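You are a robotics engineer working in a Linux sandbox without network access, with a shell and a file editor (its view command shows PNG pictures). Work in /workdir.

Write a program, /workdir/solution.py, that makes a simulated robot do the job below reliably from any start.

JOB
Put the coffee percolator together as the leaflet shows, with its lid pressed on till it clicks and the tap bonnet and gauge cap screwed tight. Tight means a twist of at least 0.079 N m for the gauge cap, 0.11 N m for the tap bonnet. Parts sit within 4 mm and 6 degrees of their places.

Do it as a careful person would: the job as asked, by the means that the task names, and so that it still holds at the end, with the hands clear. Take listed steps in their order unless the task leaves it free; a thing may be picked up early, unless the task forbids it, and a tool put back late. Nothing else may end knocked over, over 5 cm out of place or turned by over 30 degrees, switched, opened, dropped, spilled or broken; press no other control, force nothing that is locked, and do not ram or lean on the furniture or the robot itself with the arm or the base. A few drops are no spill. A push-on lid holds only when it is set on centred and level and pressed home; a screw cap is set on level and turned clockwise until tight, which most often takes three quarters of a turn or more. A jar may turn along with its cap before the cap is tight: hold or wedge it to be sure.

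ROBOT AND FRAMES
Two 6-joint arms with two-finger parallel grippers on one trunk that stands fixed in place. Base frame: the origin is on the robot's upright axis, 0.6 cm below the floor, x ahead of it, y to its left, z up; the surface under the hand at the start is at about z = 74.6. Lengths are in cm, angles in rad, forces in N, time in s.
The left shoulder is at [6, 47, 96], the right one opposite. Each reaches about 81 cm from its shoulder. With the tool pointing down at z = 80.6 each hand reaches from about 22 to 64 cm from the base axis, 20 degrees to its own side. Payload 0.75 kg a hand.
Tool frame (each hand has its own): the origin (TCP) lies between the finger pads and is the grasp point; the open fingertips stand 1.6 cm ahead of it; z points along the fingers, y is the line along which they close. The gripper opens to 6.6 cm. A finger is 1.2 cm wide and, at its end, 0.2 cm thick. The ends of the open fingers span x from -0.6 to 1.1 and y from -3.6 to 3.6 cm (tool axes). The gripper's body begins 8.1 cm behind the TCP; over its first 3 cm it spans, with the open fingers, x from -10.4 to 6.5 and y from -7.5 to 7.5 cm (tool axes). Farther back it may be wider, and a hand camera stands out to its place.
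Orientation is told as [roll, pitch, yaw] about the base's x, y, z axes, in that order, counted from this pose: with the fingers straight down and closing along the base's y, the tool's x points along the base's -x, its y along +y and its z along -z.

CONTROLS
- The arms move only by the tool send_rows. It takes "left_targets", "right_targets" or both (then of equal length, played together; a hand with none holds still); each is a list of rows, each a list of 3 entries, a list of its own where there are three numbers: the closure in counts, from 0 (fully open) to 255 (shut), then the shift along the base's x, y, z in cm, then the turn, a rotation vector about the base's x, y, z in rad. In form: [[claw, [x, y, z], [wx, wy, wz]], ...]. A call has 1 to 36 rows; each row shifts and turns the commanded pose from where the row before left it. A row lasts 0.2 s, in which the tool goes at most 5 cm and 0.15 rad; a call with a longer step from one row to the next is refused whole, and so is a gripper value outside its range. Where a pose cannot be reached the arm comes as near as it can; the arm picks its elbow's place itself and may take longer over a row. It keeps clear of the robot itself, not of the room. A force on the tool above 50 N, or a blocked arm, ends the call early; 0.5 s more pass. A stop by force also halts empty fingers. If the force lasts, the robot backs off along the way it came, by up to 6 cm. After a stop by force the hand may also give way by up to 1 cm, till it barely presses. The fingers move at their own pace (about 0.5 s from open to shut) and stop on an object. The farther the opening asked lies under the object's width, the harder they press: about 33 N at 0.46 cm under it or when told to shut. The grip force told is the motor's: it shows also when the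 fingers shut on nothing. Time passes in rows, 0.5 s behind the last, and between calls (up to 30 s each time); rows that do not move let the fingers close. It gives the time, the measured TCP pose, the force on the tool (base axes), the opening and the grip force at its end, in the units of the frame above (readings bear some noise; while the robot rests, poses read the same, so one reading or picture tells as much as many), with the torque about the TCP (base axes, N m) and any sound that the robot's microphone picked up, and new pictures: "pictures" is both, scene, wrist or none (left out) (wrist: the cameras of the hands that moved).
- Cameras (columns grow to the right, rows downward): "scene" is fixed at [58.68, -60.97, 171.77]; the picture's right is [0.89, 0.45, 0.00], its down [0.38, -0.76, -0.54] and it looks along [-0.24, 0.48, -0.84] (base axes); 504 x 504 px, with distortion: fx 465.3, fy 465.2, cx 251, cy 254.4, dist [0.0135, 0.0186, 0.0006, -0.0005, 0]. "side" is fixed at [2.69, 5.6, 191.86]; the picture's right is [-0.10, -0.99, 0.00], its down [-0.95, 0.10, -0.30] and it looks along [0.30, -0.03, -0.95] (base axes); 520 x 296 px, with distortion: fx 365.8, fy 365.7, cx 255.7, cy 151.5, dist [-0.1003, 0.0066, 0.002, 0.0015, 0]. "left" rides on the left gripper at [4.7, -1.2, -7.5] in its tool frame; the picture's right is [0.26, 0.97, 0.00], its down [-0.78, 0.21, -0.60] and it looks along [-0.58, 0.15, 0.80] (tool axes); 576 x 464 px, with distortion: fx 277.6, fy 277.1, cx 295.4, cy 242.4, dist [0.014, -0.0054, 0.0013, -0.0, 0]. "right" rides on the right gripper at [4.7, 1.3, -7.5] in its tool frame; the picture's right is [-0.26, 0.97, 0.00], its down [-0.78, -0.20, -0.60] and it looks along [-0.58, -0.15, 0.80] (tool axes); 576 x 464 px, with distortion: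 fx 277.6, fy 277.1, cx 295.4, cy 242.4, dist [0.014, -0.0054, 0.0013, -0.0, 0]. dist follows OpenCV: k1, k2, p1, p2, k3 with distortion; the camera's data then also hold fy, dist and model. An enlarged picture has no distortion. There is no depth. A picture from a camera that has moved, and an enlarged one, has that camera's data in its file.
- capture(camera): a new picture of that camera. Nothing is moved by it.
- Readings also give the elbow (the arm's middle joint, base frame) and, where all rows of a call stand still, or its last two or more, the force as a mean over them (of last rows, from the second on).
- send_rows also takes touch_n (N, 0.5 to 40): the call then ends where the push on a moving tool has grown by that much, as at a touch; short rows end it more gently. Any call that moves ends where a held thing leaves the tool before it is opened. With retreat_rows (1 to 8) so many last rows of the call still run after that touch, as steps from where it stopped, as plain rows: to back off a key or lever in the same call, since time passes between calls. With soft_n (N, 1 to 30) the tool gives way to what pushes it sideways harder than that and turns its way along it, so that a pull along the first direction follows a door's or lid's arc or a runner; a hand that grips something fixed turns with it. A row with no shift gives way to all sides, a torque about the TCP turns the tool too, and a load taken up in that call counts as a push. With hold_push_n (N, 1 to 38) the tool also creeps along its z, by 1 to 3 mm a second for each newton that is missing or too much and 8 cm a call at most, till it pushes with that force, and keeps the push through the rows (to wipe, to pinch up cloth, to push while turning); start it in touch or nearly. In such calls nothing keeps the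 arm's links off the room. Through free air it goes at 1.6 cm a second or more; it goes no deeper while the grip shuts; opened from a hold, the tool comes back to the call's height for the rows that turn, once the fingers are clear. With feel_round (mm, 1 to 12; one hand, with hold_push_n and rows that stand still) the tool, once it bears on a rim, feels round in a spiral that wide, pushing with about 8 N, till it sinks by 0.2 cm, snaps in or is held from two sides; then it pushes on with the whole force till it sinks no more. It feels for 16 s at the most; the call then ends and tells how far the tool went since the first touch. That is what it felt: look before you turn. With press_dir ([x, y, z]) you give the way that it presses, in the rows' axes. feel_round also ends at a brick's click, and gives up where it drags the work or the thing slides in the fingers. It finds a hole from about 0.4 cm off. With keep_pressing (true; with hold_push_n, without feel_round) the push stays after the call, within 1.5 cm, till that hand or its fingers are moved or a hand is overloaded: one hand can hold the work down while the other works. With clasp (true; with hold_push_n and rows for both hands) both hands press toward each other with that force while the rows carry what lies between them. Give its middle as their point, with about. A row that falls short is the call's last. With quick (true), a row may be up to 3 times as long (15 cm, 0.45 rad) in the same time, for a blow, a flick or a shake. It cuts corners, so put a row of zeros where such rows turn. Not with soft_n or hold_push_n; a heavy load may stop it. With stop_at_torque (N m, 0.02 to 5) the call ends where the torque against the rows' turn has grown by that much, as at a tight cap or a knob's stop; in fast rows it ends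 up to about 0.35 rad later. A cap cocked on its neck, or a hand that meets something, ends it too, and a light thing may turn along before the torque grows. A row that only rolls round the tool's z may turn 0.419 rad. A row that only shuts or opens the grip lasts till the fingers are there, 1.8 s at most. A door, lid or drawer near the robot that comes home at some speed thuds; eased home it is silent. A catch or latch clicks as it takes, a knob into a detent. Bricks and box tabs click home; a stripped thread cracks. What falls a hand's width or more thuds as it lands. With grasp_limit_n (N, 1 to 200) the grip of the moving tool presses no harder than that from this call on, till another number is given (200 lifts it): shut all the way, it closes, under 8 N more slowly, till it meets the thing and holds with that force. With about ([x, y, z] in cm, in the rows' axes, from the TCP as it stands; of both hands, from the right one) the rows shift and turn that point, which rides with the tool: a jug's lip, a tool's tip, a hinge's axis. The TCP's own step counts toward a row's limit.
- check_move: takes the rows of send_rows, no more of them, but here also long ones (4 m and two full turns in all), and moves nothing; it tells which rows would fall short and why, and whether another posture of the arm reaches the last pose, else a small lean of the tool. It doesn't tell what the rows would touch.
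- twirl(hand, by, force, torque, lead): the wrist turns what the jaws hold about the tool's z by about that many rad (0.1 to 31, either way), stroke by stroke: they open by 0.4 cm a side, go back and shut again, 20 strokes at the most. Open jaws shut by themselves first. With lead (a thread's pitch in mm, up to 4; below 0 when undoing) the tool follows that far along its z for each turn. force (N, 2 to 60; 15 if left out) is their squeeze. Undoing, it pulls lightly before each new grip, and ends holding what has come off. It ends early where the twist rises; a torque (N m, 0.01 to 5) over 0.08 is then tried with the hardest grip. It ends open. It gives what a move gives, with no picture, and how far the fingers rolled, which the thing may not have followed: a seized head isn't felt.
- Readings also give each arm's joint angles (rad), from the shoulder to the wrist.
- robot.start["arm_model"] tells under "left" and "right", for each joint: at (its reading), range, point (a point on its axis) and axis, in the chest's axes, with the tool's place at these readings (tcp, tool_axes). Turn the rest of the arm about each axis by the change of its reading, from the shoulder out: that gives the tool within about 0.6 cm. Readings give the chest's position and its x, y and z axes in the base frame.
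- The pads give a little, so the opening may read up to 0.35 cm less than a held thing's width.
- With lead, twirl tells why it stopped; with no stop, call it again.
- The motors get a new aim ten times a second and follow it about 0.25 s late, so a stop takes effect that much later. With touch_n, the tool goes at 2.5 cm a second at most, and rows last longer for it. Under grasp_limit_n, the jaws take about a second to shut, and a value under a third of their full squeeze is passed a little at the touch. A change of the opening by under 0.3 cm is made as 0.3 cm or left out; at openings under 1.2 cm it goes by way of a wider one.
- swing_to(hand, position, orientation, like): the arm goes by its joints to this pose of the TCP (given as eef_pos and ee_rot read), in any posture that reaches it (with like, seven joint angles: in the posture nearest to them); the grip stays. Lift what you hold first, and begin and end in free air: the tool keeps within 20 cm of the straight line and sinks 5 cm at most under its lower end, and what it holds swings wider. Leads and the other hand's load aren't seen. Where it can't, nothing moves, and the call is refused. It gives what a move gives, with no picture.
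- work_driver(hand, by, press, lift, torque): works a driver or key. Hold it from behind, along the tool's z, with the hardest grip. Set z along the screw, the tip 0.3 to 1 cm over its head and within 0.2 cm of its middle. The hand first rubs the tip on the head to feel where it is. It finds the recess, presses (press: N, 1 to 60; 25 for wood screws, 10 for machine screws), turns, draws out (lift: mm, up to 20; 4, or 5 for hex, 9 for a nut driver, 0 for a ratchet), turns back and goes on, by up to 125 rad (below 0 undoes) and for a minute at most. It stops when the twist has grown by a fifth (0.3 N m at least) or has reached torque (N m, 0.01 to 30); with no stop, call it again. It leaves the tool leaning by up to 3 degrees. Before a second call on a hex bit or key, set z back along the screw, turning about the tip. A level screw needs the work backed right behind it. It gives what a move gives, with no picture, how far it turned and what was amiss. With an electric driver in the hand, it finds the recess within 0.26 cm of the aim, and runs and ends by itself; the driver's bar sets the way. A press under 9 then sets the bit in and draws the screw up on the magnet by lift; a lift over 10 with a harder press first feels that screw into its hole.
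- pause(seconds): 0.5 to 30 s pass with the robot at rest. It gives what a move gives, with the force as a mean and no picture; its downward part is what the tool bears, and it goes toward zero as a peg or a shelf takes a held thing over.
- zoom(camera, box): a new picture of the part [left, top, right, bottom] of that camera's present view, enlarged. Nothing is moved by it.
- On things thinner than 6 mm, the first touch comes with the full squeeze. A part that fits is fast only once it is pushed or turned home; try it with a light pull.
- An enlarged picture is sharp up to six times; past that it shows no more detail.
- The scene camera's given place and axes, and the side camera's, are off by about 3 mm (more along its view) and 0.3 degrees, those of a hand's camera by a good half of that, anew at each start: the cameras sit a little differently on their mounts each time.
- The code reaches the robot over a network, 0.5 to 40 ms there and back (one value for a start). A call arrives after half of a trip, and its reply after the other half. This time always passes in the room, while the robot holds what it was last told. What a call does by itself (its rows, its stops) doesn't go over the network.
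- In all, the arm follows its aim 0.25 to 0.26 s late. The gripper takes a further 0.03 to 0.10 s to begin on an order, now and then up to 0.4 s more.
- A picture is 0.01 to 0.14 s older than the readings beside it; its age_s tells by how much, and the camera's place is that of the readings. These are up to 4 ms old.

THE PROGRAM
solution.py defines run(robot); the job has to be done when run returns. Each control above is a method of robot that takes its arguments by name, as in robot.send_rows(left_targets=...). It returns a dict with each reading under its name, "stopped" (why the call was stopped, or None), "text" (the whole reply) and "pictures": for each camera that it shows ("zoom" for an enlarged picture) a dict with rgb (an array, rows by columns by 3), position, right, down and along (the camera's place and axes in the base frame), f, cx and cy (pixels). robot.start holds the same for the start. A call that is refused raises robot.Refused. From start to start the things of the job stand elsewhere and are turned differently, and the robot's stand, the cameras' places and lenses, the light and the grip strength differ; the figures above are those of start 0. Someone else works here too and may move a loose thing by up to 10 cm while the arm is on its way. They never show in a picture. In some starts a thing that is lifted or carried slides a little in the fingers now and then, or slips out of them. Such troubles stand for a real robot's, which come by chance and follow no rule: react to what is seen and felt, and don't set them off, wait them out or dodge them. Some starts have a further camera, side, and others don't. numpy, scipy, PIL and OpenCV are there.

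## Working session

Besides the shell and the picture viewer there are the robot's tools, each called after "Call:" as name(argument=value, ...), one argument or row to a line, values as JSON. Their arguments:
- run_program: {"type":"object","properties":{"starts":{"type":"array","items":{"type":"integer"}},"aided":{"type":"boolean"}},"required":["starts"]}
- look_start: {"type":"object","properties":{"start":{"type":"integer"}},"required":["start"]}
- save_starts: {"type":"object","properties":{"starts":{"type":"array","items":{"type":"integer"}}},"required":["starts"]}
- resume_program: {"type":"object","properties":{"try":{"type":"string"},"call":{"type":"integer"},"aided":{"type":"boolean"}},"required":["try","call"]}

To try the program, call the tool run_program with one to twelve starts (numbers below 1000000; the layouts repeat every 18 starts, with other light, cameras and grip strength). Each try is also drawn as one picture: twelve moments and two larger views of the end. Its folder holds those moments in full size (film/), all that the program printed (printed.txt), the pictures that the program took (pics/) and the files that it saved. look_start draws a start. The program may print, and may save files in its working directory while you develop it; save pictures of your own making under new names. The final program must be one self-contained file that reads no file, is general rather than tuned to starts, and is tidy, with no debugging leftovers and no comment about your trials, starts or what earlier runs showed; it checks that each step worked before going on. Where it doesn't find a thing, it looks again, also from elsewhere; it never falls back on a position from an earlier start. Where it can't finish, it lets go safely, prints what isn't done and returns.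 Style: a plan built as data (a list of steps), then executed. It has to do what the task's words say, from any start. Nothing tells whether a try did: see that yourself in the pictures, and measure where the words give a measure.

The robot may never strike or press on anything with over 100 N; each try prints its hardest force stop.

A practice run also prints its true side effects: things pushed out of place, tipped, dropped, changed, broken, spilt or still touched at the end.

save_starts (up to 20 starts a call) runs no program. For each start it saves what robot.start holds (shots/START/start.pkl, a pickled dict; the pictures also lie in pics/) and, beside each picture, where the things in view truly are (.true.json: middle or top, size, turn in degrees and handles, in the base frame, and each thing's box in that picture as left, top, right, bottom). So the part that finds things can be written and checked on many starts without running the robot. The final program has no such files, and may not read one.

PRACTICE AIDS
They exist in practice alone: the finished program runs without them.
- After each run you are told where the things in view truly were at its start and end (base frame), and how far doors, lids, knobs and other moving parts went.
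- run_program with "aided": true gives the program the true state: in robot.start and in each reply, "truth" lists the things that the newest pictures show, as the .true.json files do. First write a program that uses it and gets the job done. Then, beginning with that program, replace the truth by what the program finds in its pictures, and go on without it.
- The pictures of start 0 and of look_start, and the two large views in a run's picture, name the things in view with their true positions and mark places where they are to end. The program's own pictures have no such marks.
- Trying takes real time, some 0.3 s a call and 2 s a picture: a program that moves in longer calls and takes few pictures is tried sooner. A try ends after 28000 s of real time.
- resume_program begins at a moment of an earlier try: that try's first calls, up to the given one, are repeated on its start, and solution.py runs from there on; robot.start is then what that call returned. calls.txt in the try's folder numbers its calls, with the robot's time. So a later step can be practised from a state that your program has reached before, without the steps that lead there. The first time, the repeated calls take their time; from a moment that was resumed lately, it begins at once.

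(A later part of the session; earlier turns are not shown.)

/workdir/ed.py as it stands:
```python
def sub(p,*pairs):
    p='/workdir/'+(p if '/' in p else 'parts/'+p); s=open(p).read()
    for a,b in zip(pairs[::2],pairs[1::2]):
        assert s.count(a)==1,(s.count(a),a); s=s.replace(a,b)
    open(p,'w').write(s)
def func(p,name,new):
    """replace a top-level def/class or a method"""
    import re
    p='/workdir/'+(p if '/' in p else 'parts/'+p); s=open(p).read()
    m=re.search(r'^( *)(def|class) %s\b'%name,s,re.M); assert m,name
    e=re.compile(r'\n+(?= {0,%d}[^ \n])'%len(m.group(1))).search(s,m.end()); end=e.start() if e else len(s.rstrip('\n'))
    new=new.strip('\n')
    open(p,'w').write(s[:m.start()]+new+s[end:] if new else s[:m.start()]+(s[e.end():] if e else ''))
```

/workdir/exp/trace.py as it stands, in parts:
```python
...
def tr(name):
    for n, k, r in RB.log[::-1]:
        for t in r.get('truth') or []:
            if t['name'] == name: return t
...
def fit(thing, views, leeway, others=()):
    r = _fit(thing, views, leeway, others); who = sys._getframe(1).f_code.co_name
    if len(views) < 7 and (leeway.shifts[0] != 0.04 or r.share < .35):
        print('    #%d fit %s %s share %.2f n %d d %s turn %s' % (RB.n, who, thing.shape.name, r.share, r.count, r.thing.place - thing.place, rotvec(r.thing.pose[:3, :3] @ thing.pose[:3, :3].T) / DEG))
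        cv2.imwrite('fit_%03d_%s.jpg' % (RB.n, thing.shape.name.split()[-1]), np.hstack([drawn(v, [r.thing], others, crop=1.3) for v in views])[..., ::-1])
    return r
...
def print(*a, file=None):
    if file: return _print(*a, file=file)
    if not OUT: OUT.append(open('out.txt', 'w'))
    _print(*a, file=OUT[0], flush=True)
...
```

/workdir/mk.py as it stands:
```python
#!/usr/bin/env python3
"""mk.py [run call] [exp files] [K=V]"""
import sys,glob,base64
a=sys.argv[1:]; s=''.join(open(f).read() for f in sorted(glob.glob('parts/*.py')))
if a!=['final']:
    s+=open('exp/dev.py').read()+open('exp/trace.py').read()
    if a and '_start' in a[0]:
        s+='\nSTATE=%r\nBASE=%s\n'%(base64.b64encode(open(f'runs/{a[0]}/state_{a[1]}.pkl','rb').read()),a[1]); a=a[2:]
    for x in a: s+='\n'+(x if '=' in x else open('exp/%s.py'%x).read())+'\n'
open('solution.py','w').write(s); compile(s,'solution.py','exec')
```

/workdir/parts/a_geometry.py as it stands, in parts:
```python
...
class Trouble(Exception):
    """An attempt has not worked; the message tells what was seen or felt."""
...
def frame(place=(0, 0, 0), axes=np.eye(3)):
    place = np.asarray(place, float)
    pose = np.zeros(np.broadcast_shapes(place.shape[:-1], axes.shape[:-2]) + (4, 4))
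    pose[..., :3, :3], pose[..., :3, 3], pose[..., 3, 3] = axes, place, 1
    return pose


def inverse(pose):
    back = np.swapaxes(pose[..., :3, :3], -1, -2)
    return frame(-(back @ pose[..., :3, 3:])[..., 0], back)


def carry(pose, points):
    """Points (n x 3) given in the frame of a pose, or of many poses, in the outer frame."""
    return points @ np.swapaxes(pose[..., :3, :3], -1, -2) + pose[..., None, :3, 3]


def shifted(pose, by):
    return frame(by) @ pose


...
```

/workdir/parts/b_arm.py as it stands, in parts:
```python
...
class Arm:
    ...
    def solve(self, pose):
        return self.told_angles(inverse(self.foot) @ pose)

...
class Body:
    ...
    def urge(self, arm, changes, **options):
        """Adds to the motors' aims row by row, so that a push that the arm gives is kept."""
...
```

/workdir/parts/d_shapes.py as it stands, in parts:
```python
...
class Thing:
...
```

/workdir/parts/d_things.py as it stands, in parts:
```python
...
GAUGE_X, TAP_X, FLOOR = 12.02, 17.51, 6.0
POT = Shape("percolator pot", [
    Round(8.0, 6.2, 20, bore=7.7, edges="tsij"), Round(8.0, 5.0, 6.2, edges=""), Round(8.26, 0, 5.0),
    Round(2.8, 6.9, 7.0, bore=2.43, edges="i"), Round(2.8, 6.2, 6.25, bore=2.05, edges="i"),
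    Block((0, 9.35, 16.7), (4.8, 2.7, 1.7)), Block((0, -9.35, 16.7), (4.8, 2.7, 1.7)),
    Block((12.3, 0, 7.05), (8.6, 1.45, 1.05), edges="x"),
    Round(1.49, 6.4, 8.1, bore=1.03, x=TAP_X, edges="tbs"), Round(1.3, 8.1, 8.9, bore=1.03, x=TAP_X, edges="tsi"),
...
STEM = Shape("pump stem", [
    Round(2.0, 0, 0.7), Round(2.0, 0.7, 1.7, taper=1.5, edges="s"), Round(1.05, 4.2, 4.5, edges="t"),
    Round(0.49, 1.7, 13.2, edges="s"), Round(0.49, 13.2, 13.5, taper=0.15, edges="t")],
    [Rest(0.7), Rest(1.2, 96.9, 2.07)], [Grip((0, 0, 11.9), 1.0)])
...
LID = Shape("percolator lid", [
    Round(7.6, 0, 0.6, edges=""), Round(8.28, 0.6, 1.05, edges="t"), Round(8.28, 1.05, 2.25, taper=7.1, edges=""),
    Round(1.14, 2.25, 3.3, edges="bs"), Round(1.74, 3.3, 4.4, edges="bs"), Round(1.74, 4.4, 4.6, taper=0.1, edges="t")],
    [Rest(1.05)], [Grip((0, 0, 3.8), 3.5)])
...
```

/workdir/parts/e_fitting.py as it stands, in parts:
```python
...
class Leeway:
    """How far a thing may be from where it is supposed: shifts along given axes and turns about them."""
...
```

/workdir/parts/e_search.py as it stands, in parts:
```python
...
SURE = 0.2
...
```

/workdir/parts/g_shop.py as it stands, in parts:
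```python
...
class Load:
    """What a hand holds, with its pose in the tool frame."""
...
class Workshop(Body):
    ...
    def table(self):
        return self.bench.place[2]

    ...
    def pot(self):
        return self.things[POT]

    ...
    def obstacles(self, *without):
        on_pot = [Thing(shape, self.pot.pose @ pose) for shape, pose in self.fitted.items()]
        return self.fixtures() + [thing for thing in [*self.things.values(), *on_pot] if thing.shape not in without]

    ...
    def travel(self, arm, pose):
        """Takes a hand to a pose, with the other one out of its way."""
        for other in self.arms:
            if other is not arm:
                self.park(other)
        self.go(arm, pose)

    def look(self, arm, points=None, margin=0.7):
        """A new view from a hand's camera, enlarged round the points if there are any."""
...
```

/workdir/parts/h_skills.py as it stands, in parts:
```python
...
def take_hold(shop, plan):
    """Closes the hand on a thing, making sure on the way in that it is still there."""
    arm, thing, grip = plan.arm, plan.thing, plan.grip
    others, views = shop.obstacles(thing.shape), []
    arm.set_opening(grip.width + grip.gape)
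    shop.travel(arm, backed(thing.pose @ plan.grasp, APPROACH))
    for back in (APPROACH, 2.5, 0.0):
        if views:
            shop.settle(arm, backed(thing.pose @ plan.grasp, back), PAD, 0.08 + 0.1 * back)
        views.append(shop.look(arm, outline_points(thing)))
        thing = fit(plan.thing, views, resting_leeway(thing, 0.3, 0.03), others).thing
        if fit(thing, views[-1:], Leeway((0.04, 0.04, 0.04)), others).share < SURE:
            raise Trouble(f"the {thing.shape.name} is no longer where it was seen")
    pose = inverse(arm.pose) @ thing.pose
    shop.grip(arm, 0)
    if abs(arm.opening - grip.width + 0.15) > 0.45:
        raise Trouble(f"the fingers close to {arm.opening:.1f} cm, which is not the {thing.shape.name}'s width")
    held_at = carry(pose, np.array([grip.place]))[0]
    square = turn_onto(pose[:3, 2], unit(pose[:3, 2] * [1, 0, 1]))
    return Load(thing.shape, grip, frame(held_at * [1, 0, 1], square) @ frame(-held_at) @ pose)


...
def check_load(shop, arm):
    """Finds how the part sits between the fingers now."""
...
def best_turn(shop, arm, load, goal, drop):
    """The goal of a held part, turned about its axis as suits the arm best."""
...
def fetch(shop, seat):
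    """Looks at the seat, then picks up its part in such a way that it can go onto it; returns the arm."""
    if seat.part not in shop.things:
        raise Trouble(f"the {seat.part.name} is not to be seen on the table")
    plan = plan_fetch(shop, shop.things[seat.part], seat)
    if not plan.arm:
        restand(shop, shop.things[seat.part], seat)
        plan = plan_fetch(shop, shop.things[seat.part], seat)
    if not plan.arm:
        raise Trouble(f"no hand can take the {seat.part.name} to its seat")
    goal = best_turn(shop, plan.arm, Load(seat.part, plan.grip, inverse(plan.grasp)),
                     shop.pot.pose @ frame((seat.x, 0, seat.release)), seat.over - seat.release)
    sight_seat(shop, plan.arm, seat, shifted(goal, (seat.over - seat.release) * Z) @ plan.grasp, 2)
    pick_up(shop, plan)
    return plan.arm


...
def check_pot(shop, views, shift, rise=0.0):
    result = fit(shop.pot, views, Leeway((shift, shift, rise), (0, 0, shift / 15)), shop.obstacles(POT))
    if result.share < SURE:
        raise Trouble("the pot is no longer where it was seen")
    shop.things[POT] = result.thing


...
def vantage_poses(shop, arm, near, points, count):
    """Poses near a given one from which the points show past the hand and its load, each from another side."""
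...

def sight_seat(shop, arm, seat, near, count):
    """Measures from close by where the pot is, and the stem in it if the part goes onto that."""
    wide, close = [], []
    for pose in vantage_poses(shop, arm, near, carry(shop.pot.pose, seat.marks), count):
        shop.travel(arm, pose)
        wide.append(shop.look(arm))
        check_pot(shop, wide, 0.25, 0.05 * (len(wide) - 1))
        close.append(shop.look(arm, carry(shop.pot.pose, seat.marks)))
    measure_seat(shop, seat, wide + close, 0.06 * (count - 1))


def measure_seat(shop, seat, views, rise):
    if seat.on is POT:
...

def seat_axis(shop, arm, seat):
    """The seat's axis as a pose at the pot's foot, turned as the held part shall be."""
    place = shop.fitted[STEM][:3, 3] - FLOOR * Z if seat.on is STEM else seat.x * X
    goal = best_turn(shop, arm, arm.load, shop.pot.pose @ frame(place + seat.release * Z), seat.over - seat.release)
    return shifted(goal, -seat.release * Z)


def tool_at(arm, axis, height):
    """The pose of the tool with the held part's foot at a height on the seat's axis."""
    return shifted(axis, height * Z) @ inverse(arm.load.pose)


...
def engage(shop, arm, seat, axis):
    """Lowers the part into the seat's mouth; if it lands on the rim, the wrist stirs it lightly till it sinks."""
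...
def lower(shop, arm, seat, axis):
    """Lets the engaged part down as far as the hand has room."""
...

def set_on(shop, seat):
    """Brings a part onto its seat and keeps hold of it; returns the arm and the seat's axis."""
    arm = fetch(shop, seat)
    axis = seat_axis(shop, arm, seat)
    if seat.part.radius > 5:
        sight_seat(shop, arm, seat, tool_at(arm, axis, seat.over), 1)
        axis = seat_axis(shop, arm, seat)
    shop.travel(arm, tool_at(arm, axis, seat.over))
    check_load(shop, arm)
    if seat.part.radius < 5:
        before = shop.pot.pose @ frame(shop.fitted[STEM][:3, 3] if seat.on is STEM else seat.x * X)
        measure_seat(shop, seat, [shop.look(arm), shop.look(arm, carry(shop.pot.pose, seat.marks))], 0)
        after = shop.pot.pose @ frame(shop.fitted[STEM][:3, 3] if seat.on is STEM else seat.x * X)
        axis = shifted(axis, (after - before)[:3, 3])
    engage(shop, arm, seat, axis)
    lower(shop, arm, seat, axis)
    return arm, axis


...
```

```bash
cd /workdir && python3 - <<'E'
from ed import *
func('h_skills.py','sight_seat','''
def sight_seat(shop, arm, seat, near, count):
    views = []
    for pose in vantage_poses(shop, arm, near, carry(shop.pot.pose, seat.marks), count):
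        shop.travel(arm, pose)
        views += seat_views(shop, arm, seat)
    measure_seat(shop, seat, views, 0.2, 0.08 * (count - 1))


def seat_views(shop, arm, seat):
    return [shop.look(arm), shop.look(arm, carry(shop.pot.pose, seat.marks))]
''')
func('h_skills.py','measure_seat','''
def measure_seat(shop, seat, views, shift, rise):
    """Finds just where the pot is, or the stem in it if the part goes onto that."""
    if seat.on is POT:
        return check_pot(shop, views, shift, rise)
    stem = Thing(STEM, shop.pot.pose @ shop.fitted[STEM])
    result = fit(stem, views, Leeway((shift, shift, rise)), shop.obstacles(STEM))
    if result.share < SURE:
        raise Trouble("the stem doesn't stand where it did")
    shop.fitted[STEM] = inverse(shop.pot.pose) @ result.thing.pose


def seat_foot(shop, seat):
    """Where the seat's axis meets the table."""
    return shop.pot.pose @ frame(shop.fitted[STEM][:3, 3] - FLOOR * Z if seat.on is STEM else seat.x * X)
''')
func('h_skills.py','seat_axis','''
def seat_axis(shop, arm, load, seat):
    """The foot of the seat's axis, turned as the load shall be."""
    goal = best_turn(shop, arm, load, shifted(seat_foot(shop, seat), seat.release * Z), seat.over - seat.release)
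    return shifted(goal, -seat.release * Z)
''')
func('h_skills.py','set_on','''
def set_on(shop, seat):
    """Brings a part onto its seat and keeps hold of it; returns the arm and the seat's axis."""
    arm = fetch(shop, seat)
    axis = seat_axis(shop, arm, arm.load, seat)
    hides_seat = seat.part.radius > 5
    if hides_seat:
        sight_seat(shop, arm, seat, tool_at(arm, axis, seat.over), 1)
    shop.travel(arm, tool_at(arm, axis, seat.over))
    check_load(shop, arm)
    if not hides_seat:
        measure_seat(shop, seat, seat_views(shop, arm, seat), 0.08, 0)
    axis[:3, 3] = seat_foot(shop, seat)[:3, 3]
    engage(shop, arm, seat, axis)
    lower(shop, arm, seat, axis)
    return arm, axis
''')
sub('h_skills.py','''    goal = best_turn(shop, plan.arm, Load(seat.part, plan.grip, inverse(plan.grasp)),
                     shop.pot.pose @ frame((seat.x, 0, seat.release)), seat.over - seat.release)
    sight_seat(shop, plan.arm, seat, shifted(goal, (seat.over - seat.release) * Z) @ plan.grasp, 2)
''','''    axis = seat_axis(shop, plan.arm, Load(seat.part, plan.grip, inverse(plan.grasp)), seat)
    sight_seat(shop, plan.arm, seat, shifted(axis, seat.over * Z) @ plan.grasp, 2)
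''','PAD, 0.08 + 0.1 * back','PAD, 0.1 + 0.1 * back')
E
./mk.py 018_start0 163 LAST=7
```

```text
(no output)
```

Call:
resume_program(
  try="018_start0",
  call=163,
  aided=true,
)

```text
start 0: the program ran to its end; ended at 521 s after 109 calls; force stops 0; side effects: none; picture: runs/020_start0/film.png
truly, at the start (base frame, cm): percolator pot middle [49.8, -0.7, 84.6], turned -96.0 degrees; pump stem middle [35.6, 30.5, 81.4], turned -108.0 degrees; stem spring middle [29.3, 10.7, 75.7], turned 29.0 degrees; coffee basket middle [44.0, 19.8, 76.9], turned -177.0 degrees; water spreader middle [46.3, 34.0, 75.3], turned 74.0 degrees; gauge tube middle [48.0, -38.4, 80.3], turned -93.0 degrees; tap seal middle [38.3, -42.0, 75.7], turned 46.0 degrees; percolator lid middle [43.1, -22.9, 76.9], turned 88.0 degrees; gauge cap middle [43.0, -47.7, 75.7], turned 136.0 degrees; tap bonnet middle [33.1, -36.0, 76.4], turned -12.0 degrees; tube holder middle [48.0, -38.4, 76.1], turned -93.0 degrees; leaflet middle [62.1, -37.5, 87.9], turned 88.0 degrees; leaflet middle [65.6, 36.4, 87.9], turned -92.0 degrees
truly, at the end (base frame, cm): percolator pot middle [36.8, -0.1, 84.6], turned -79.0 degrees; coffee basket middle [41.8, 0.9, 89.5], turned -61.0 degrees; water spreader middle [41.9, 1.0, 92.5], turned -78.0 degrees; gauge tube middle [48.0, -38.4, 80.3], turned -93.0 degrees; tap seal middle [38.3, -42.0, 75.7], turned 46.0 degrees; percolator lid middle [41.9, 0.9, 96.2], turned -169.0 degrees; gauge cap middle [43.0, -47.7, 75.7], turned 136.0 degrees; tap bonnet middle [33.1, -36.0, 76.4], turned -12.0 degrees; tube holder middle [48.0, -38.4, 76.1], turned -93.0 degrees
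#272 <run_path>.Trouble: the percolator lid is not to be seen on the table
```

```bash
cd /workdir && ./o; tail -2 runs/020_start0/calls.txt
```

```text
== #163 step 5 lay the spreader on the basket cpu 0
 #171 fit measure_seat pump stem share 0.67 n 73 d [-0.07 -0.01 -0.02]
 #175 settle tol 0.350 in 1: [-0.05 0.05 0.09]
 #181 settle tol 0.100 in 5: [0.01 0.06 -0.04]
 #183 hold left water spreader pitch 15 opening 1.98 q [-0.41 0.65 1.66 0.24 1.01 -2.36]
 #184 glide pick_up miss [0.08 -0.01 -0.28] turn [0.27 0.39 -0.08] F [-0.45 0.31 -1.41] in pot [-10.59 -31.69 3.74]
 #185 load at [0.25 -0.02 1.24] axis [-0.26 0.01 -0.97]
 #190 fit measure_seat pump stem share 0.70 n 39 d [0.01 0. 0. ]
 #193 load at [0.25 -0.02 1.24] axis [-0.26 0.01 -0.97]
 #193 state before engage
 #194 settle tol 0.250 in 1: [0.18 -0.06 0.27]
 #195 settle tol 0.150 in 1: [-0.05 0.03 -0.24]
 #200 settle tol 0.087 in 5: [-0. -0.04 0.11]
 #201 glide engage miss [0.01 0. -0.02] turn [0.09 0.07 0.01] F [-0.2 0.3 1.2] in pot [0.06 0.03 19.36]
 #202 urge ease_down F [0.12 -0.5 0.74] T [0.05 0.01 0.02] in pot [0.05 0.09 18.98] lag [0.09 0.31 -0.98]
 #203 glide lower miss [0.06 0.02 0.05] turn [-0.18 0.14 0.22] F [0.6 -0.5 0.4] in pot [-0. -0.02 18.05]
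 #204 glide lower miss [0.17 0.06 0.14] turn [0.15 -0.08 0.06] F [-0.4 -0.8 1.6] in pot [-0.12 -0.03 17.17]
 #204 state set_on
 #206 glide let_go miss [0.08 0.01 -0.08] turn [0.46 -0.11 -0.23] F [-2.97 4.11 -1.1 ] 
 #208 fit check_pot pot share 0.65 n 63 d [0.04 -0. 0. ] turn [0. 0. 0.52]
 #208 fit leave water spreader share 0.67 n 188 d [-0.04 0.12 -0.04] turn [-0.17 -0.7 0. ]
 #208 TRUE in pot (array([-0.09, -0.11, 17.2 ]), 0)
== #208 step 6 bring the pot within reach for its outer parts cpu 4
== #208 step 7 press the lid on till it clicks cpu 4
 #216 fit check_pot pot share 0.36 n 651 d [0.05 -0.06 -0.11] turn [0. 0. 0.1]
 #221 settle tol 0.350 in 1: [-0.12 -0.13 -0.08]
 #223 settle tol 0.100 in 1: [-0.04 -0.01 0.1 ]
 #225 hold right lid pitch 23 opening 3.42 q [0.75 0.55 1.72 -0.5 0.92 1.89]
 #226 glide pick_up miss [-0.01 -0.14 -0.44] turn [0.1 0.3 -0.25] F [-0.31 -0.24 -2.9 ] in pot [3.22 23.67 3.51]
 #227 load at [0.4 -0.02 1.34] axis [-0.37 -0. -0.93]
 #232 fit check_pot pot share 0.40 n 76 d [-0.03 0.01 0. ] turn [0. 0. -0.06]
 #235 load at [0.41 -0.02 1.34] axis [-0.37 -0. -0.93]
 #235 state before engage
 #237 settle tol 0.250 in 2: [-0.06 0. -0.19]
 #238 settle tol 0.150 in 1: [-0. -0.03 -0.05]
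 #246 settle tol 0.075 in 8: [-0.1 0.01 -0.06]
 #247 glide engage miss [0.12 0.09 0.03] turn [0.09 -0.35 0.11] F [3. 4.5 -0.7] in pot [-0.03 -0.09 19.93]
 #248 urge ease_down F [3.26 4.36 -0.31] T [-0.02 0.03 -0.03] in pot [0.01 0.02 19.43] lag [0.09 -0.29 0.55]
 #249 glide lower miss [0.01 -0.02 0.13] turn [-0.13 -0.29 0.33] F [2.2 2.7 0.6] in pot [-0. 0.02 19.38]
 #249 state set_on
 #251 glide let_go miss [0.07 0.01 0.33] turn [0.31 -0.4 0.09] F [-3.1 -4.01 -1.62] 
 #253 fit check_pot pot share 0.00 n 0 d [0. 0. 0.]
TROUBLE the pot is no longer where it was seen
 #255 glide recover miss [0.09 0.32 -0.09] turn [-0.14 -0.04 0.13] F [-0.3 0. -1. ] 
 #272 state recovered
 ~~~~~^^^^^^^^^^
 File "solution.py", line 1629, in press_on
 arm, axis = set_on(shop, seat)
 ~~~~~~^^^^^^^^^^^^
 File "solution.py", line 1771, in g
 r = f(*a, **k); after(r, *a); return r
 File "solution.py", line 1596, in set_on
 arm = fetch(shop, seat)
 File "solution.py", line 1427, in fetch
 raise Trouble(f"the {seat.part.name} is not to be seen on the table")
<run_path>.Trouble: the lid is not to be seen on the table

271 516.9 s send_rows
272 521.2 s send_rows
```

```bash
cd /workdir && cat > exp/e8.py <<'E'
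def main(shop, step, extra):
    arm,axis=extra; start,q=arm.pose,arm.joints
    for k in range(12):
        path=arm.solve(shifted(start,-np.linspace(k*.4,k*.4+.4,4)[:,None]*Z)); r=shop.urge(arm,path[1:]-path[0])
        if arm.force[2]>36 or 'click' in r['text']: break
    print(r.keys()); print(r.get('heard'))
    r=RB.capture(camera='scene'); print(tr(LID.name),tr(POT.name))
E
./mk.py 020_start0 249 e8
```

```text
(no output)
```

Call:
resume_program(
  try="020_start0",
  call=249,
  aided=true,
)

```text
start 0: the program ran to its end; ended at 469 s after 13 calls; force stops 0; side effects: perc lid is still touched; picture: runs/021_start0/film.png
truly, at the start (base frame, cm): percolator pot middle [49.8, -0.7, 84.6], turned -96.0 degrees; pump stem middle [35.6, 30.5, 81.4], turned -108.0 degrees; stem spring middle [29.3, 10.7, 75.7], turned 29.0 degrees; coffee basket middle [44.0, 19.8, 76.9], turned -177.0 degrees; water spreader middle [46.3, 34.0, 75.3], turned 74.0 degrees; gauge tube middle [48.0, -38.4, 80.3], turned -93.0 degrees; tap seal middle [38.3, -42.0, 75.7], turned 46.0 degrees; percolator lid middle [43.1, -22.9, 76.9], turned 88.0 degrees; gauge cap middle [43.0, -47.7, 75.7], turned 136.0 degrees; tap bonnet middle [33.1, -36.0, 76.4], turned -12.0 degrees; tube holder middle [48.0, -38.4, 76.1], turned -93.0 degrees; leaflet middle [62.1, -37.5, 87.9], turned 88.0 degrees; leaflet middle [65.6, 36.4, 87.9], turned -92.0 degrees
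truly, at the end (base frame, cm): percolator pot middle [37.1, 0.3, 84.6], turned -79.0 degrees; pump stem middle [42.1, 1.2, 87.4], turned 130.0 degrees; coffee basket middle [42.0, 1.2, 89.5], turned -61.0 degrees; water spreader middle [42.1, 1.3, 92.5], turned -78.0 degrees; gauge tube middle [48.0, -38.4, 80.3], turned -93.0 degrees; tap seal middle [38.3, -42.0, 75.7], turned 46.0 degrees; percolator lid middle [42.2, 1.2, 96.1], turned -169.0 degrees; gauge cap middle [43.0, -47.7, 75.7], turned 136.0 degrees; tap bonnet middle [33.1, -36.0, 76.4], turned -12.0 degrees; brass cross middle [73.7, -11.8, 77.7], turned 88.0 degrees
```

```bash
cd /workdir && ./o
```

```text
 #250 urge main F [0.85 1.81 2.28] T [-0.09 0.03 -0.01] in pot [-0.02 0.03 19.3 ] lag [0.16 -0.26 -0.01]
 #251 urge main F [0.3 1.5 3.87] T [-0.15 -0.05 0.01] in pot [-0.01 0. 19.28] lag [0.19 -0.26 -0.39]
 #252 urge main F [0.11 1.29 4.5 ] T [-0.22 -0.01 0. ] in pot [-0.03 -0.01 19.28] lag [0.19 -0.25 -0.79]
 #253 urge main F [-0.72 -0.23 6.87] T [-0.25 0.03 0. ] in pot [-0.07 -0.04 19.28] lag [0.19 -0.25 -1.19]
 #254 urge main F [-1.18 -0.63 8.62] T [-0.19 0.06 -0.03] in pot [-0.08 -0.05 19.28] lag [0.19 -0.24 -1.58]
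 #255 urge main F [-1.13 -1.39 9.56] T [-0.17 0.07 0.01] in pot [-0.11 -0.08 19.27] lag [0.2 -0.23 -1.97]
 #256 urge main F [-1.72 -2.17 11.11] T [-0.23 0.12 0. ] in pot [-0.2 -0.16 19.27] lag [0.14 -0.32 -2.37]
 #257 urge main F [-2.23 -2.38 12.5 ] T [-0.17 0.14 0.01] in pot [-0.28 -0.22 19.27] lag [0.12 -0.33 -2.77]
 #258 urge main F [-2.24 -3.31 13.76] T [-0.15 0.17 0.07] in pot [-0.38 -0.3 19.27] lag [0.06 -0.4 -3.16]
 #259 urge main F [-2.78 -4.2 15.4 ] T [-0.16 0.17 0.02] in pot [-0.41 -0.33 19.27] lag [0.05 -0.4 -3.56]
 #260 urge main F [-3.51 -4.4 16.37] T [-0.15 0.16 0. ] in pot [-0.48 -0.39 19.26] lag [0.02 -0.45 -3.95]
 #261 send_rows heard: snap
 #261 urge main F [-3.57 -4.54 17.5 ] T [-0.09 0.06 0.03] in pot [-0.53 -0.46 19.17] lag [0. -0.49 -4.25]
dict_keys(['stopped', 'text', 'time_s', 'left_eef_pos', 'left_ee_rot', 'left_wrist_force', 'left_mean force', 'left_ft_torque', 'left_gripper_width', 'left_finger_force',
snap
{'name': 'lid', 'centre': [42.2, 1.2, 96.1], 'size': [16.6, 16.6, 4.6], 'yaw': -169.0, 'tilt': 0, 'foot_top_z': [93.8, 98.4]} {'name': 'percolator pot', 'centre': [37.1, 
```

```bash
cd /workdir && ls && wc -l parts/*.py exp/*.py && cat parts/a_geometry.py parts/b_arm.py
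```

```text
ed.py
exp
mk.py
mont.py
o
off.py
parts
pics
plot.py
runs
shots
solution.py
src
start0
t1.py
t10.py
t2.py
t3.py
t4.py
t5.py
t6.py
t7.py
t8.py
t9.py
tab.py
v
  103 parts/a_geometry.py
  207 parts/b_arm.py
  160 parts/c_view.py
  188 parts/d_shapes.py
   76 parts/d_things.py
  128 parts/e_fitting.py
  133 parts/e_search.py
  202 parts/f_planning.py
  118 parts/g_shop.py
  331 parts/h_skills.py
   32 parts/i_plan.py
   48 exp/dev.py
   37 exp/e4.py
   10 exp/e5.py
   34 exp/e6.py
   15 exp/e7.py
    7 exp/e8.py
   88 exp/trace.py
 1917 total
"""Puts the coffee percolator together in the order of its leaflet.

Lengths are in cm, angles in rad, forces in N.  A pose is a 4 x 4 matrix in the base frame.
"""
import math
from dataclasses import dataclass, field

import cv2
import numpy as np
from scipy import ndimage
from scipy.sparse import coo_matrix, csgraph
from scipy.spatial import cKDTree
from scipy.spatial.transform import Rotation


class Trouble(Exception):
    """An attempt has not worked; the message tells what was seen or felt."""


# --------------------------------------------------------------------------- geometry

X, Y, Z = np.eye(3)
DEG = math.pi / 180
FINGERS_DOWN = np.diag([-1.0, 1.0, -1.0])


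def norm(v):
    return np.linalg.norm(v, axis=-1)


def unit(v):
    v = np.asarray(v, float)
    return v / np.maximum(norm(v), 1e-12)[..., None]


def rot(vector):
    return Rotation.from_rotvec(vector).as_matrix()


def rotvec(matrix):
    return Rotation.from_matrix(matrix).as_rotvec()


def about(axis, angle):
    """Rotation matrices by the given angles about one unit axis."""
    k, angle = hat(axis), np.asarray(angle, float)[..., None, None]
    return np.eye(3) + np.sin(angle) * k + (1 - np.cos(angle)) * (k @ k)


def hat(v):
    m = np.zeros(v.shape[:-1] + (3, 3))
    m[..., 2, 1], m[..., 0, 2], m[..., 1, 0] = v[..., 0], v[..., 1], v[..., 2]
    return m - np.swapaxes(m, -1, -2)


def turn_onto(a, b):
    """The smallest rotation that takes the unit vector a to b."""
    cross = np.cross(a, b)
    return rot(unit(cross) * math.atan2(norm(cross), a @ b))


def angle_between(a, b):
    return np.arccos(np.clip(np.sum(a * b, axis=-1), -1, 1))


def heading(angle):
    return np.stack([np.cos(angle), np.sin(angle), np.zeros_like(angle)], -1)


def bearing(v):
    return np.arctan2(v[..., 1], v[..., 0])


def wrap(angle):
    return (angle + math.pi) % math.tau - math.pi


def frame(place=(0, 0, 0), axes=np.eye(3)):
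    place = np.asarray(place, float)
    pose = np.zeros(np.broadcast_shapes(place.shape[:-1], axes.shape[:-2]) + (4, 4))
    pose[..., :3, :3], pose[..., :3, 3], pose[..., 3, 3] = axes, place, 1
    return pose


def inverse(pose):
    back = np.swapaxes(pose[..., :3, :3], -1, -2)
    return frame(-(back @ pose[..., :3, 3:])[..., 0], back)


def carry(pose, points):
    """Points (n x 3) given in the frame of a pose, or of many poses, in the outer frame."""
    return points @ np.swapaxes(pose[..., :3, :3], -1, -2) + pose[..., None, :3, 3]


def shifted(pose, by):
    return frame(by) @ pose


def between(start, end, shares):
    """Poses on the straight way from one pose to another."""
    shares = np.asarray(shares, float)[:, None]
    turn = rotvec(end[:3, :3] @ start[:3, :3].T)
    return frame(start[:3, 3] + shares * (end[:3, 3] - start[:3, 3]), rot(shares * turn) @ start[:3, :3])


# --------------------------------------------------------------------------- arms

SIDES = ("left", "right")
OPEN = 6.59
JOINT_LOW = np.array([-2.0, -1.5, 0.58, -2.6, 0.2, -2.95])
JOINT_HIGH = np.array([2.0, 1.17, 2.75, 2.6, 2.1, 2.95])
DEAD_BAND = np.array([0.0055, 0.012, 0.007, 0.001, 0.001, 0.002])
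MAX_ROWS = 36


class Arm:
    """Kinematics of one arm.

    Its true joint angles are the motors' plus offsets, and its foot sits a little askew; both are calibrated.
    """

    def __init__(self, side, start):
        model = start["arm_model"][side]
        points = np.array(model["point"])
        self.side = side
        self.shoulder = points[1] + np.round(start["chest position"], 1)
        self.upper, self.fore = norm(points[3] - points[1]), norm(points[5] - points[3])
        self.hand = norm(model["tcp"] - points[5])
        self.crank = angle_between(unit(points[3] - points[1]), unit(points[5] - points[3]))
        self.crank = model["at"][3] - self.crank
        self.offsets, self.foot = np.zeros(6), frame()
        self.slack = np.zeros(6)
        self.claw, self.load = 0, None
        self.lens = {name: start["pictures"][side][name] for name in ("f", "cx", "cy")}
        self.picture_size = np.array(start["pictures"][side]["rgb"].shape[1::-1])
        self.read(start)
        self.mount = self.told_mount = inverse(self.told_pose(self.motors)) @ camera_pose(start["pictures"][side])

    def read(self, reply):
        value = lambda name: reply[f"{self.side}_{name}"]
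        axes = Rotation.from_euler("xyz", value("ee_rot")).as_matrix() @ FINGERS_DOWN
        self.motors = self.told_angles(frame(value("eef_pos"), axes))
        self.force = np.array(reply.get(f"{self.side}_mean force", value("wrist_force")))
        self.torque = np.array(value("ft_torque"))
        self.opening, self.squeeze = value("gripper_width"), value("finger_force")

    @property
    def joints(self):
        return self.motors + self.offsets

    @property
    def pose(self):
        return self.forward(self.joints)

    def elbow(self, q):
        lean = q[..., 1, None] + self.crank
        return self.shoulder + self.upper * (heading(q[..., 0]) * np.sin(lean) + Z * np.cos(lean))

    def forward(self, q):
        return self.foot @ self.told_pose(q)

    def solve(self, pose):
        return self.told_angles(inverse(self.foot) @ pose)

    def told_pose(self, q):
        fore = about(Z, q[..., 0]) @ about(Y, q[..., 1] + q[..., 2])
        axes = fore @ about(Z, q[..., 3]) @ about(Y, q[..., 4]) @ about(Z, q[..., 5])
        return frame(self.elbow(q) + self.fore * fore[..., 2] + self.hand * axes[..., 2], axes)

    def told_angles(self, pose):
        wrist = pose[..., :3, 3] - self.hand * pose[..., :3, 2] - self.shoulder
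        a, b = self.upper, self.fore
        bend = np.arccos(np.clip((norm(wrist) ** 2 - a * a - b * b) / (2 * a * b), -1, 1))
        lean = np.arctan2(norm(wrist[..., :2]), wrist[..., 2]) - np.arctan2(b * np.sin(bend), a + b * np.cos(bend))
        m = about(Y, -lean - bend) @ about(Z, -bearing(wrist)) @ pose[..., :3, :3]
        return np.stack([bearing(wrist), lean - self.crank, bend + self.crank,
                         np.arctan2(m[..., 1, 2], m[..., 0, 2]), np.arccos(np.clip(m[..., 2, 2], -1, 1)),
                         np.arctan2(m[..., 2, 1], -m[..., 2, 0])], -1)

    def margin(self, q):
        """How far true joint angles keep inside the joints' working ranges."""
        motors = q - self.offsets
        return np.minimum(motors - JOINT_LOW, JOINT_HIGH - motors).min(-1)

    def nudged(self, q, point, shifts):
        """Joint angles with which the wrist alone shifts a point of the tool frame sideways."""
        places = carry(self.forward(q + 1e-3 * np.eye(7, 6)[[3, 4, 6]]), point[None])[:, 0, :2]
        levers = 1e3 * (places[:2] - places[2])
        return q + shifts[..., :2] @ levers.T @ np.linalg.inv(levers @ levers.T + 4 * np.eye(2)) @ np.eye(6)[3:5]

    def trimmed(self, goal, point):
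        """Joint angles for a goal; stiff joints that would hardly move stay put, and the wrist makes up for them."""
        q = self.solve(goal)
        q[:3] = np.where(np.abs(q - self.joints) < 0.004, self.joints, q)[:3]
        return self.nudged(q, point, (carry(goal, point[None]) - carry(self.forward(q), point[None]))[0])

    def set_opening(self, opening):
        self.claw = int(round(255 * (1 - np.clip(opening / OPEN, 0, 1))))

    def rows(self, path):
        """Rows that lead through true joint angles, and the motors' aim and its lead at their end.

        The aim runs ahead of each joint by the dead band of its friction.
        """
        aims, last, slack = [self.motors + self.slack], self.joints, np.clip(self.slack, -DEAD_BAND, DEAD_BAND)
        for q in path:
            step = q - last
            moving = np.abs(step) > 0.002
            slack, last = np.where(moving, np.sign(step) * DEAD_BAND, slack), np.where(moving, q, last)
            aims.append(q - self.offsets + slack)
        return self.steps(np.array(aims)), (aims[-1], slack)

    def steps(self, aims):
        """Rows that take the motors' aim from the first of these angles through the others."""
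        poses = self.told_pose(aims)
        shifts = np.diff(poses[:, :3, 3], axis=0)
        turns = rotvec(poses[1:, :3, :3] @ np.swapaxes(poses[:-1, :3, :3], 1, 2))
        return [[self.claw, s.tolist(), t.tolist()] for s, t in zip(shifts, turns)]

    def still_rows(self, count):
        return [[self.claw, [0, 0, 0], [0, 0, 0]]] * count

    def count_rows(self, start, end, pace):
        poses = self.forward(np.linspace(start, end, 9))
        shift = norm(np.diff(poses[:, :3, 3], axis=0)).max()
        turn = norm(rotvec(poses[1:, :3, :3] @ np.swapaxes(poses[:-1, :3, :3], 1, 2))).max()
        return 1 + int(max(8 * shift / pace, 8 * turn / 0.1, np.abs(end - start).max() / 0.14))


def camera_pose(picture):
    axes = np.array([picture["right"], picture["down"], picture["along"]]).T
    return frame(picture["position"], Rotation.from_matrix(axes).as_matrix())


class Body:
    """Both arms, moved by way of the robot's controls."""

    def __init__(self, robot):
        self.robot = robot
        self.arms = [Arm(side, robot.start) for side in SIDES]

    def call(self, control, **arguments):
        reply = getattr(self.robot, control)(**arguments)
        for arm in self.arms:
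            arm.read(reply)
        return reply

    def play(self, paths, rest=0, touching=False, **options):
        """Moves arms through equally long lists of true joint angles, one row for each.

        In free air, what a joint lags beyond its dead band is sag, which later moves make up for.
        """
        length = len(next(iter(paths.values())))
        for first in range(0, length, MAX_ROWS - rest):
            aims, before = {}, {arm: arm.motors for arm in paths}
            for arm, path in paths.items():
                rows, aims[arm] = arm.rows(path[first:first + MAX_ROWS - rest])
                options[f"{arm.side}_targets"] = rows + arm.still_rows(rest)
            reply = self.call("send_rows", **options)
            for arm, (aim, lead) in aims.items():
                lag = aim - arm.motors
                sliding = (arm.motors - before[arm]) * lead > 0.004 * DEAD_BAND
                arm.slack = lag if touching else np.clip(lag + 0.7 * sliding * (lead - lag), -DEAD_BAND, DEAD_BAND)
                arm.slack *= not reply["stopped"]
            if reply["stopped"]:
                raise Trouble(reply["stopped"])
        return reply

    def glide(self, arm, goal, pace=1.5, **options):
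        """Moves the tool along a straight line."""
        start = arm.pose
        turn = norm(rotvec(goal[:3, :3] @ start[:3, :3].T))
        count = 1 + int(max(norm(goal[:3, 3] - start[:3, 3]) / pace, turn / 0.09))
        return self.play({arm: arm.solve(between(start, goal, np.arange(1, count + 1) / count))}, **options)

    def settle(self, arm, goal, point, tolerance):
        """Corrects until a point of the tool frame is where the goal has it, and returns by how much it is off.

        Every move ends with some scatter, so a correction goes only part of the way.
        """
        for share in (1, 0.8, 0.6, 0.5, 0.5, 0.5, 0.5, 0.5):
            self.glide(arm, arm.forward(arm.joints + share * (arm.trimmed(goal, point) - arm.joints)), pace=0.6, rest=2)
            miss = (carry(arm.pose, point[None]) - carry(goal, point[None]))[0]
            if norm(miss[:2]) < tolerance and abs(miss[2]) < tolerance + 0.1:
                break
        return miss

    def urge(self, arm, changes, **options):
        """Adds to the motors' aims row by row, so that a push that the arm gives is kept."""
        aims = arm.motors + arm.slack + np.r_[np.zeros((1, 6)), changes]
        reply = self.call("send_rows", **{f"{arm.side}_targets": arm.steps(aims) + arm.still_rows(3)}, **options)
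        arm.slack = (aims[-1] - arm.motors) * (not reply["stopped"])
        if reply["stopped"]:
            raise Trouble(reply["stopped"])
        return reply

    def stir(self, arm, point, radius):
        """Leads a point of the tool frame round by the wrist, in a spiral that widens and narrows again."""
        shares = np.linspace(0, 1, 33)
        shifts = radius * np.sin(math.pi * shares[:, None] ** 1.5) * heading(4.5 * math.tau * shares)
        return self.urge(arm, arm.nudged(arm.joints, point, shifts) - arm.joints)

    def swing(self, goals, pace=3.0, **options):
        """Moves one arm or both straight through joint space."""
        count = max(arm.count_rows(arm.joints, q, pace) for arm, q in goals.items())
        return self.play({arm: np.linspace(arm.joints, q, count + 1)[1:] for arm, q in goals.items()}, **options)

    def grip(self, arm, opening, **options):
        arm.set_opening(opening)
        return self.play({arm: [arm.joints]}, rest=3, touching=True, **options)
```

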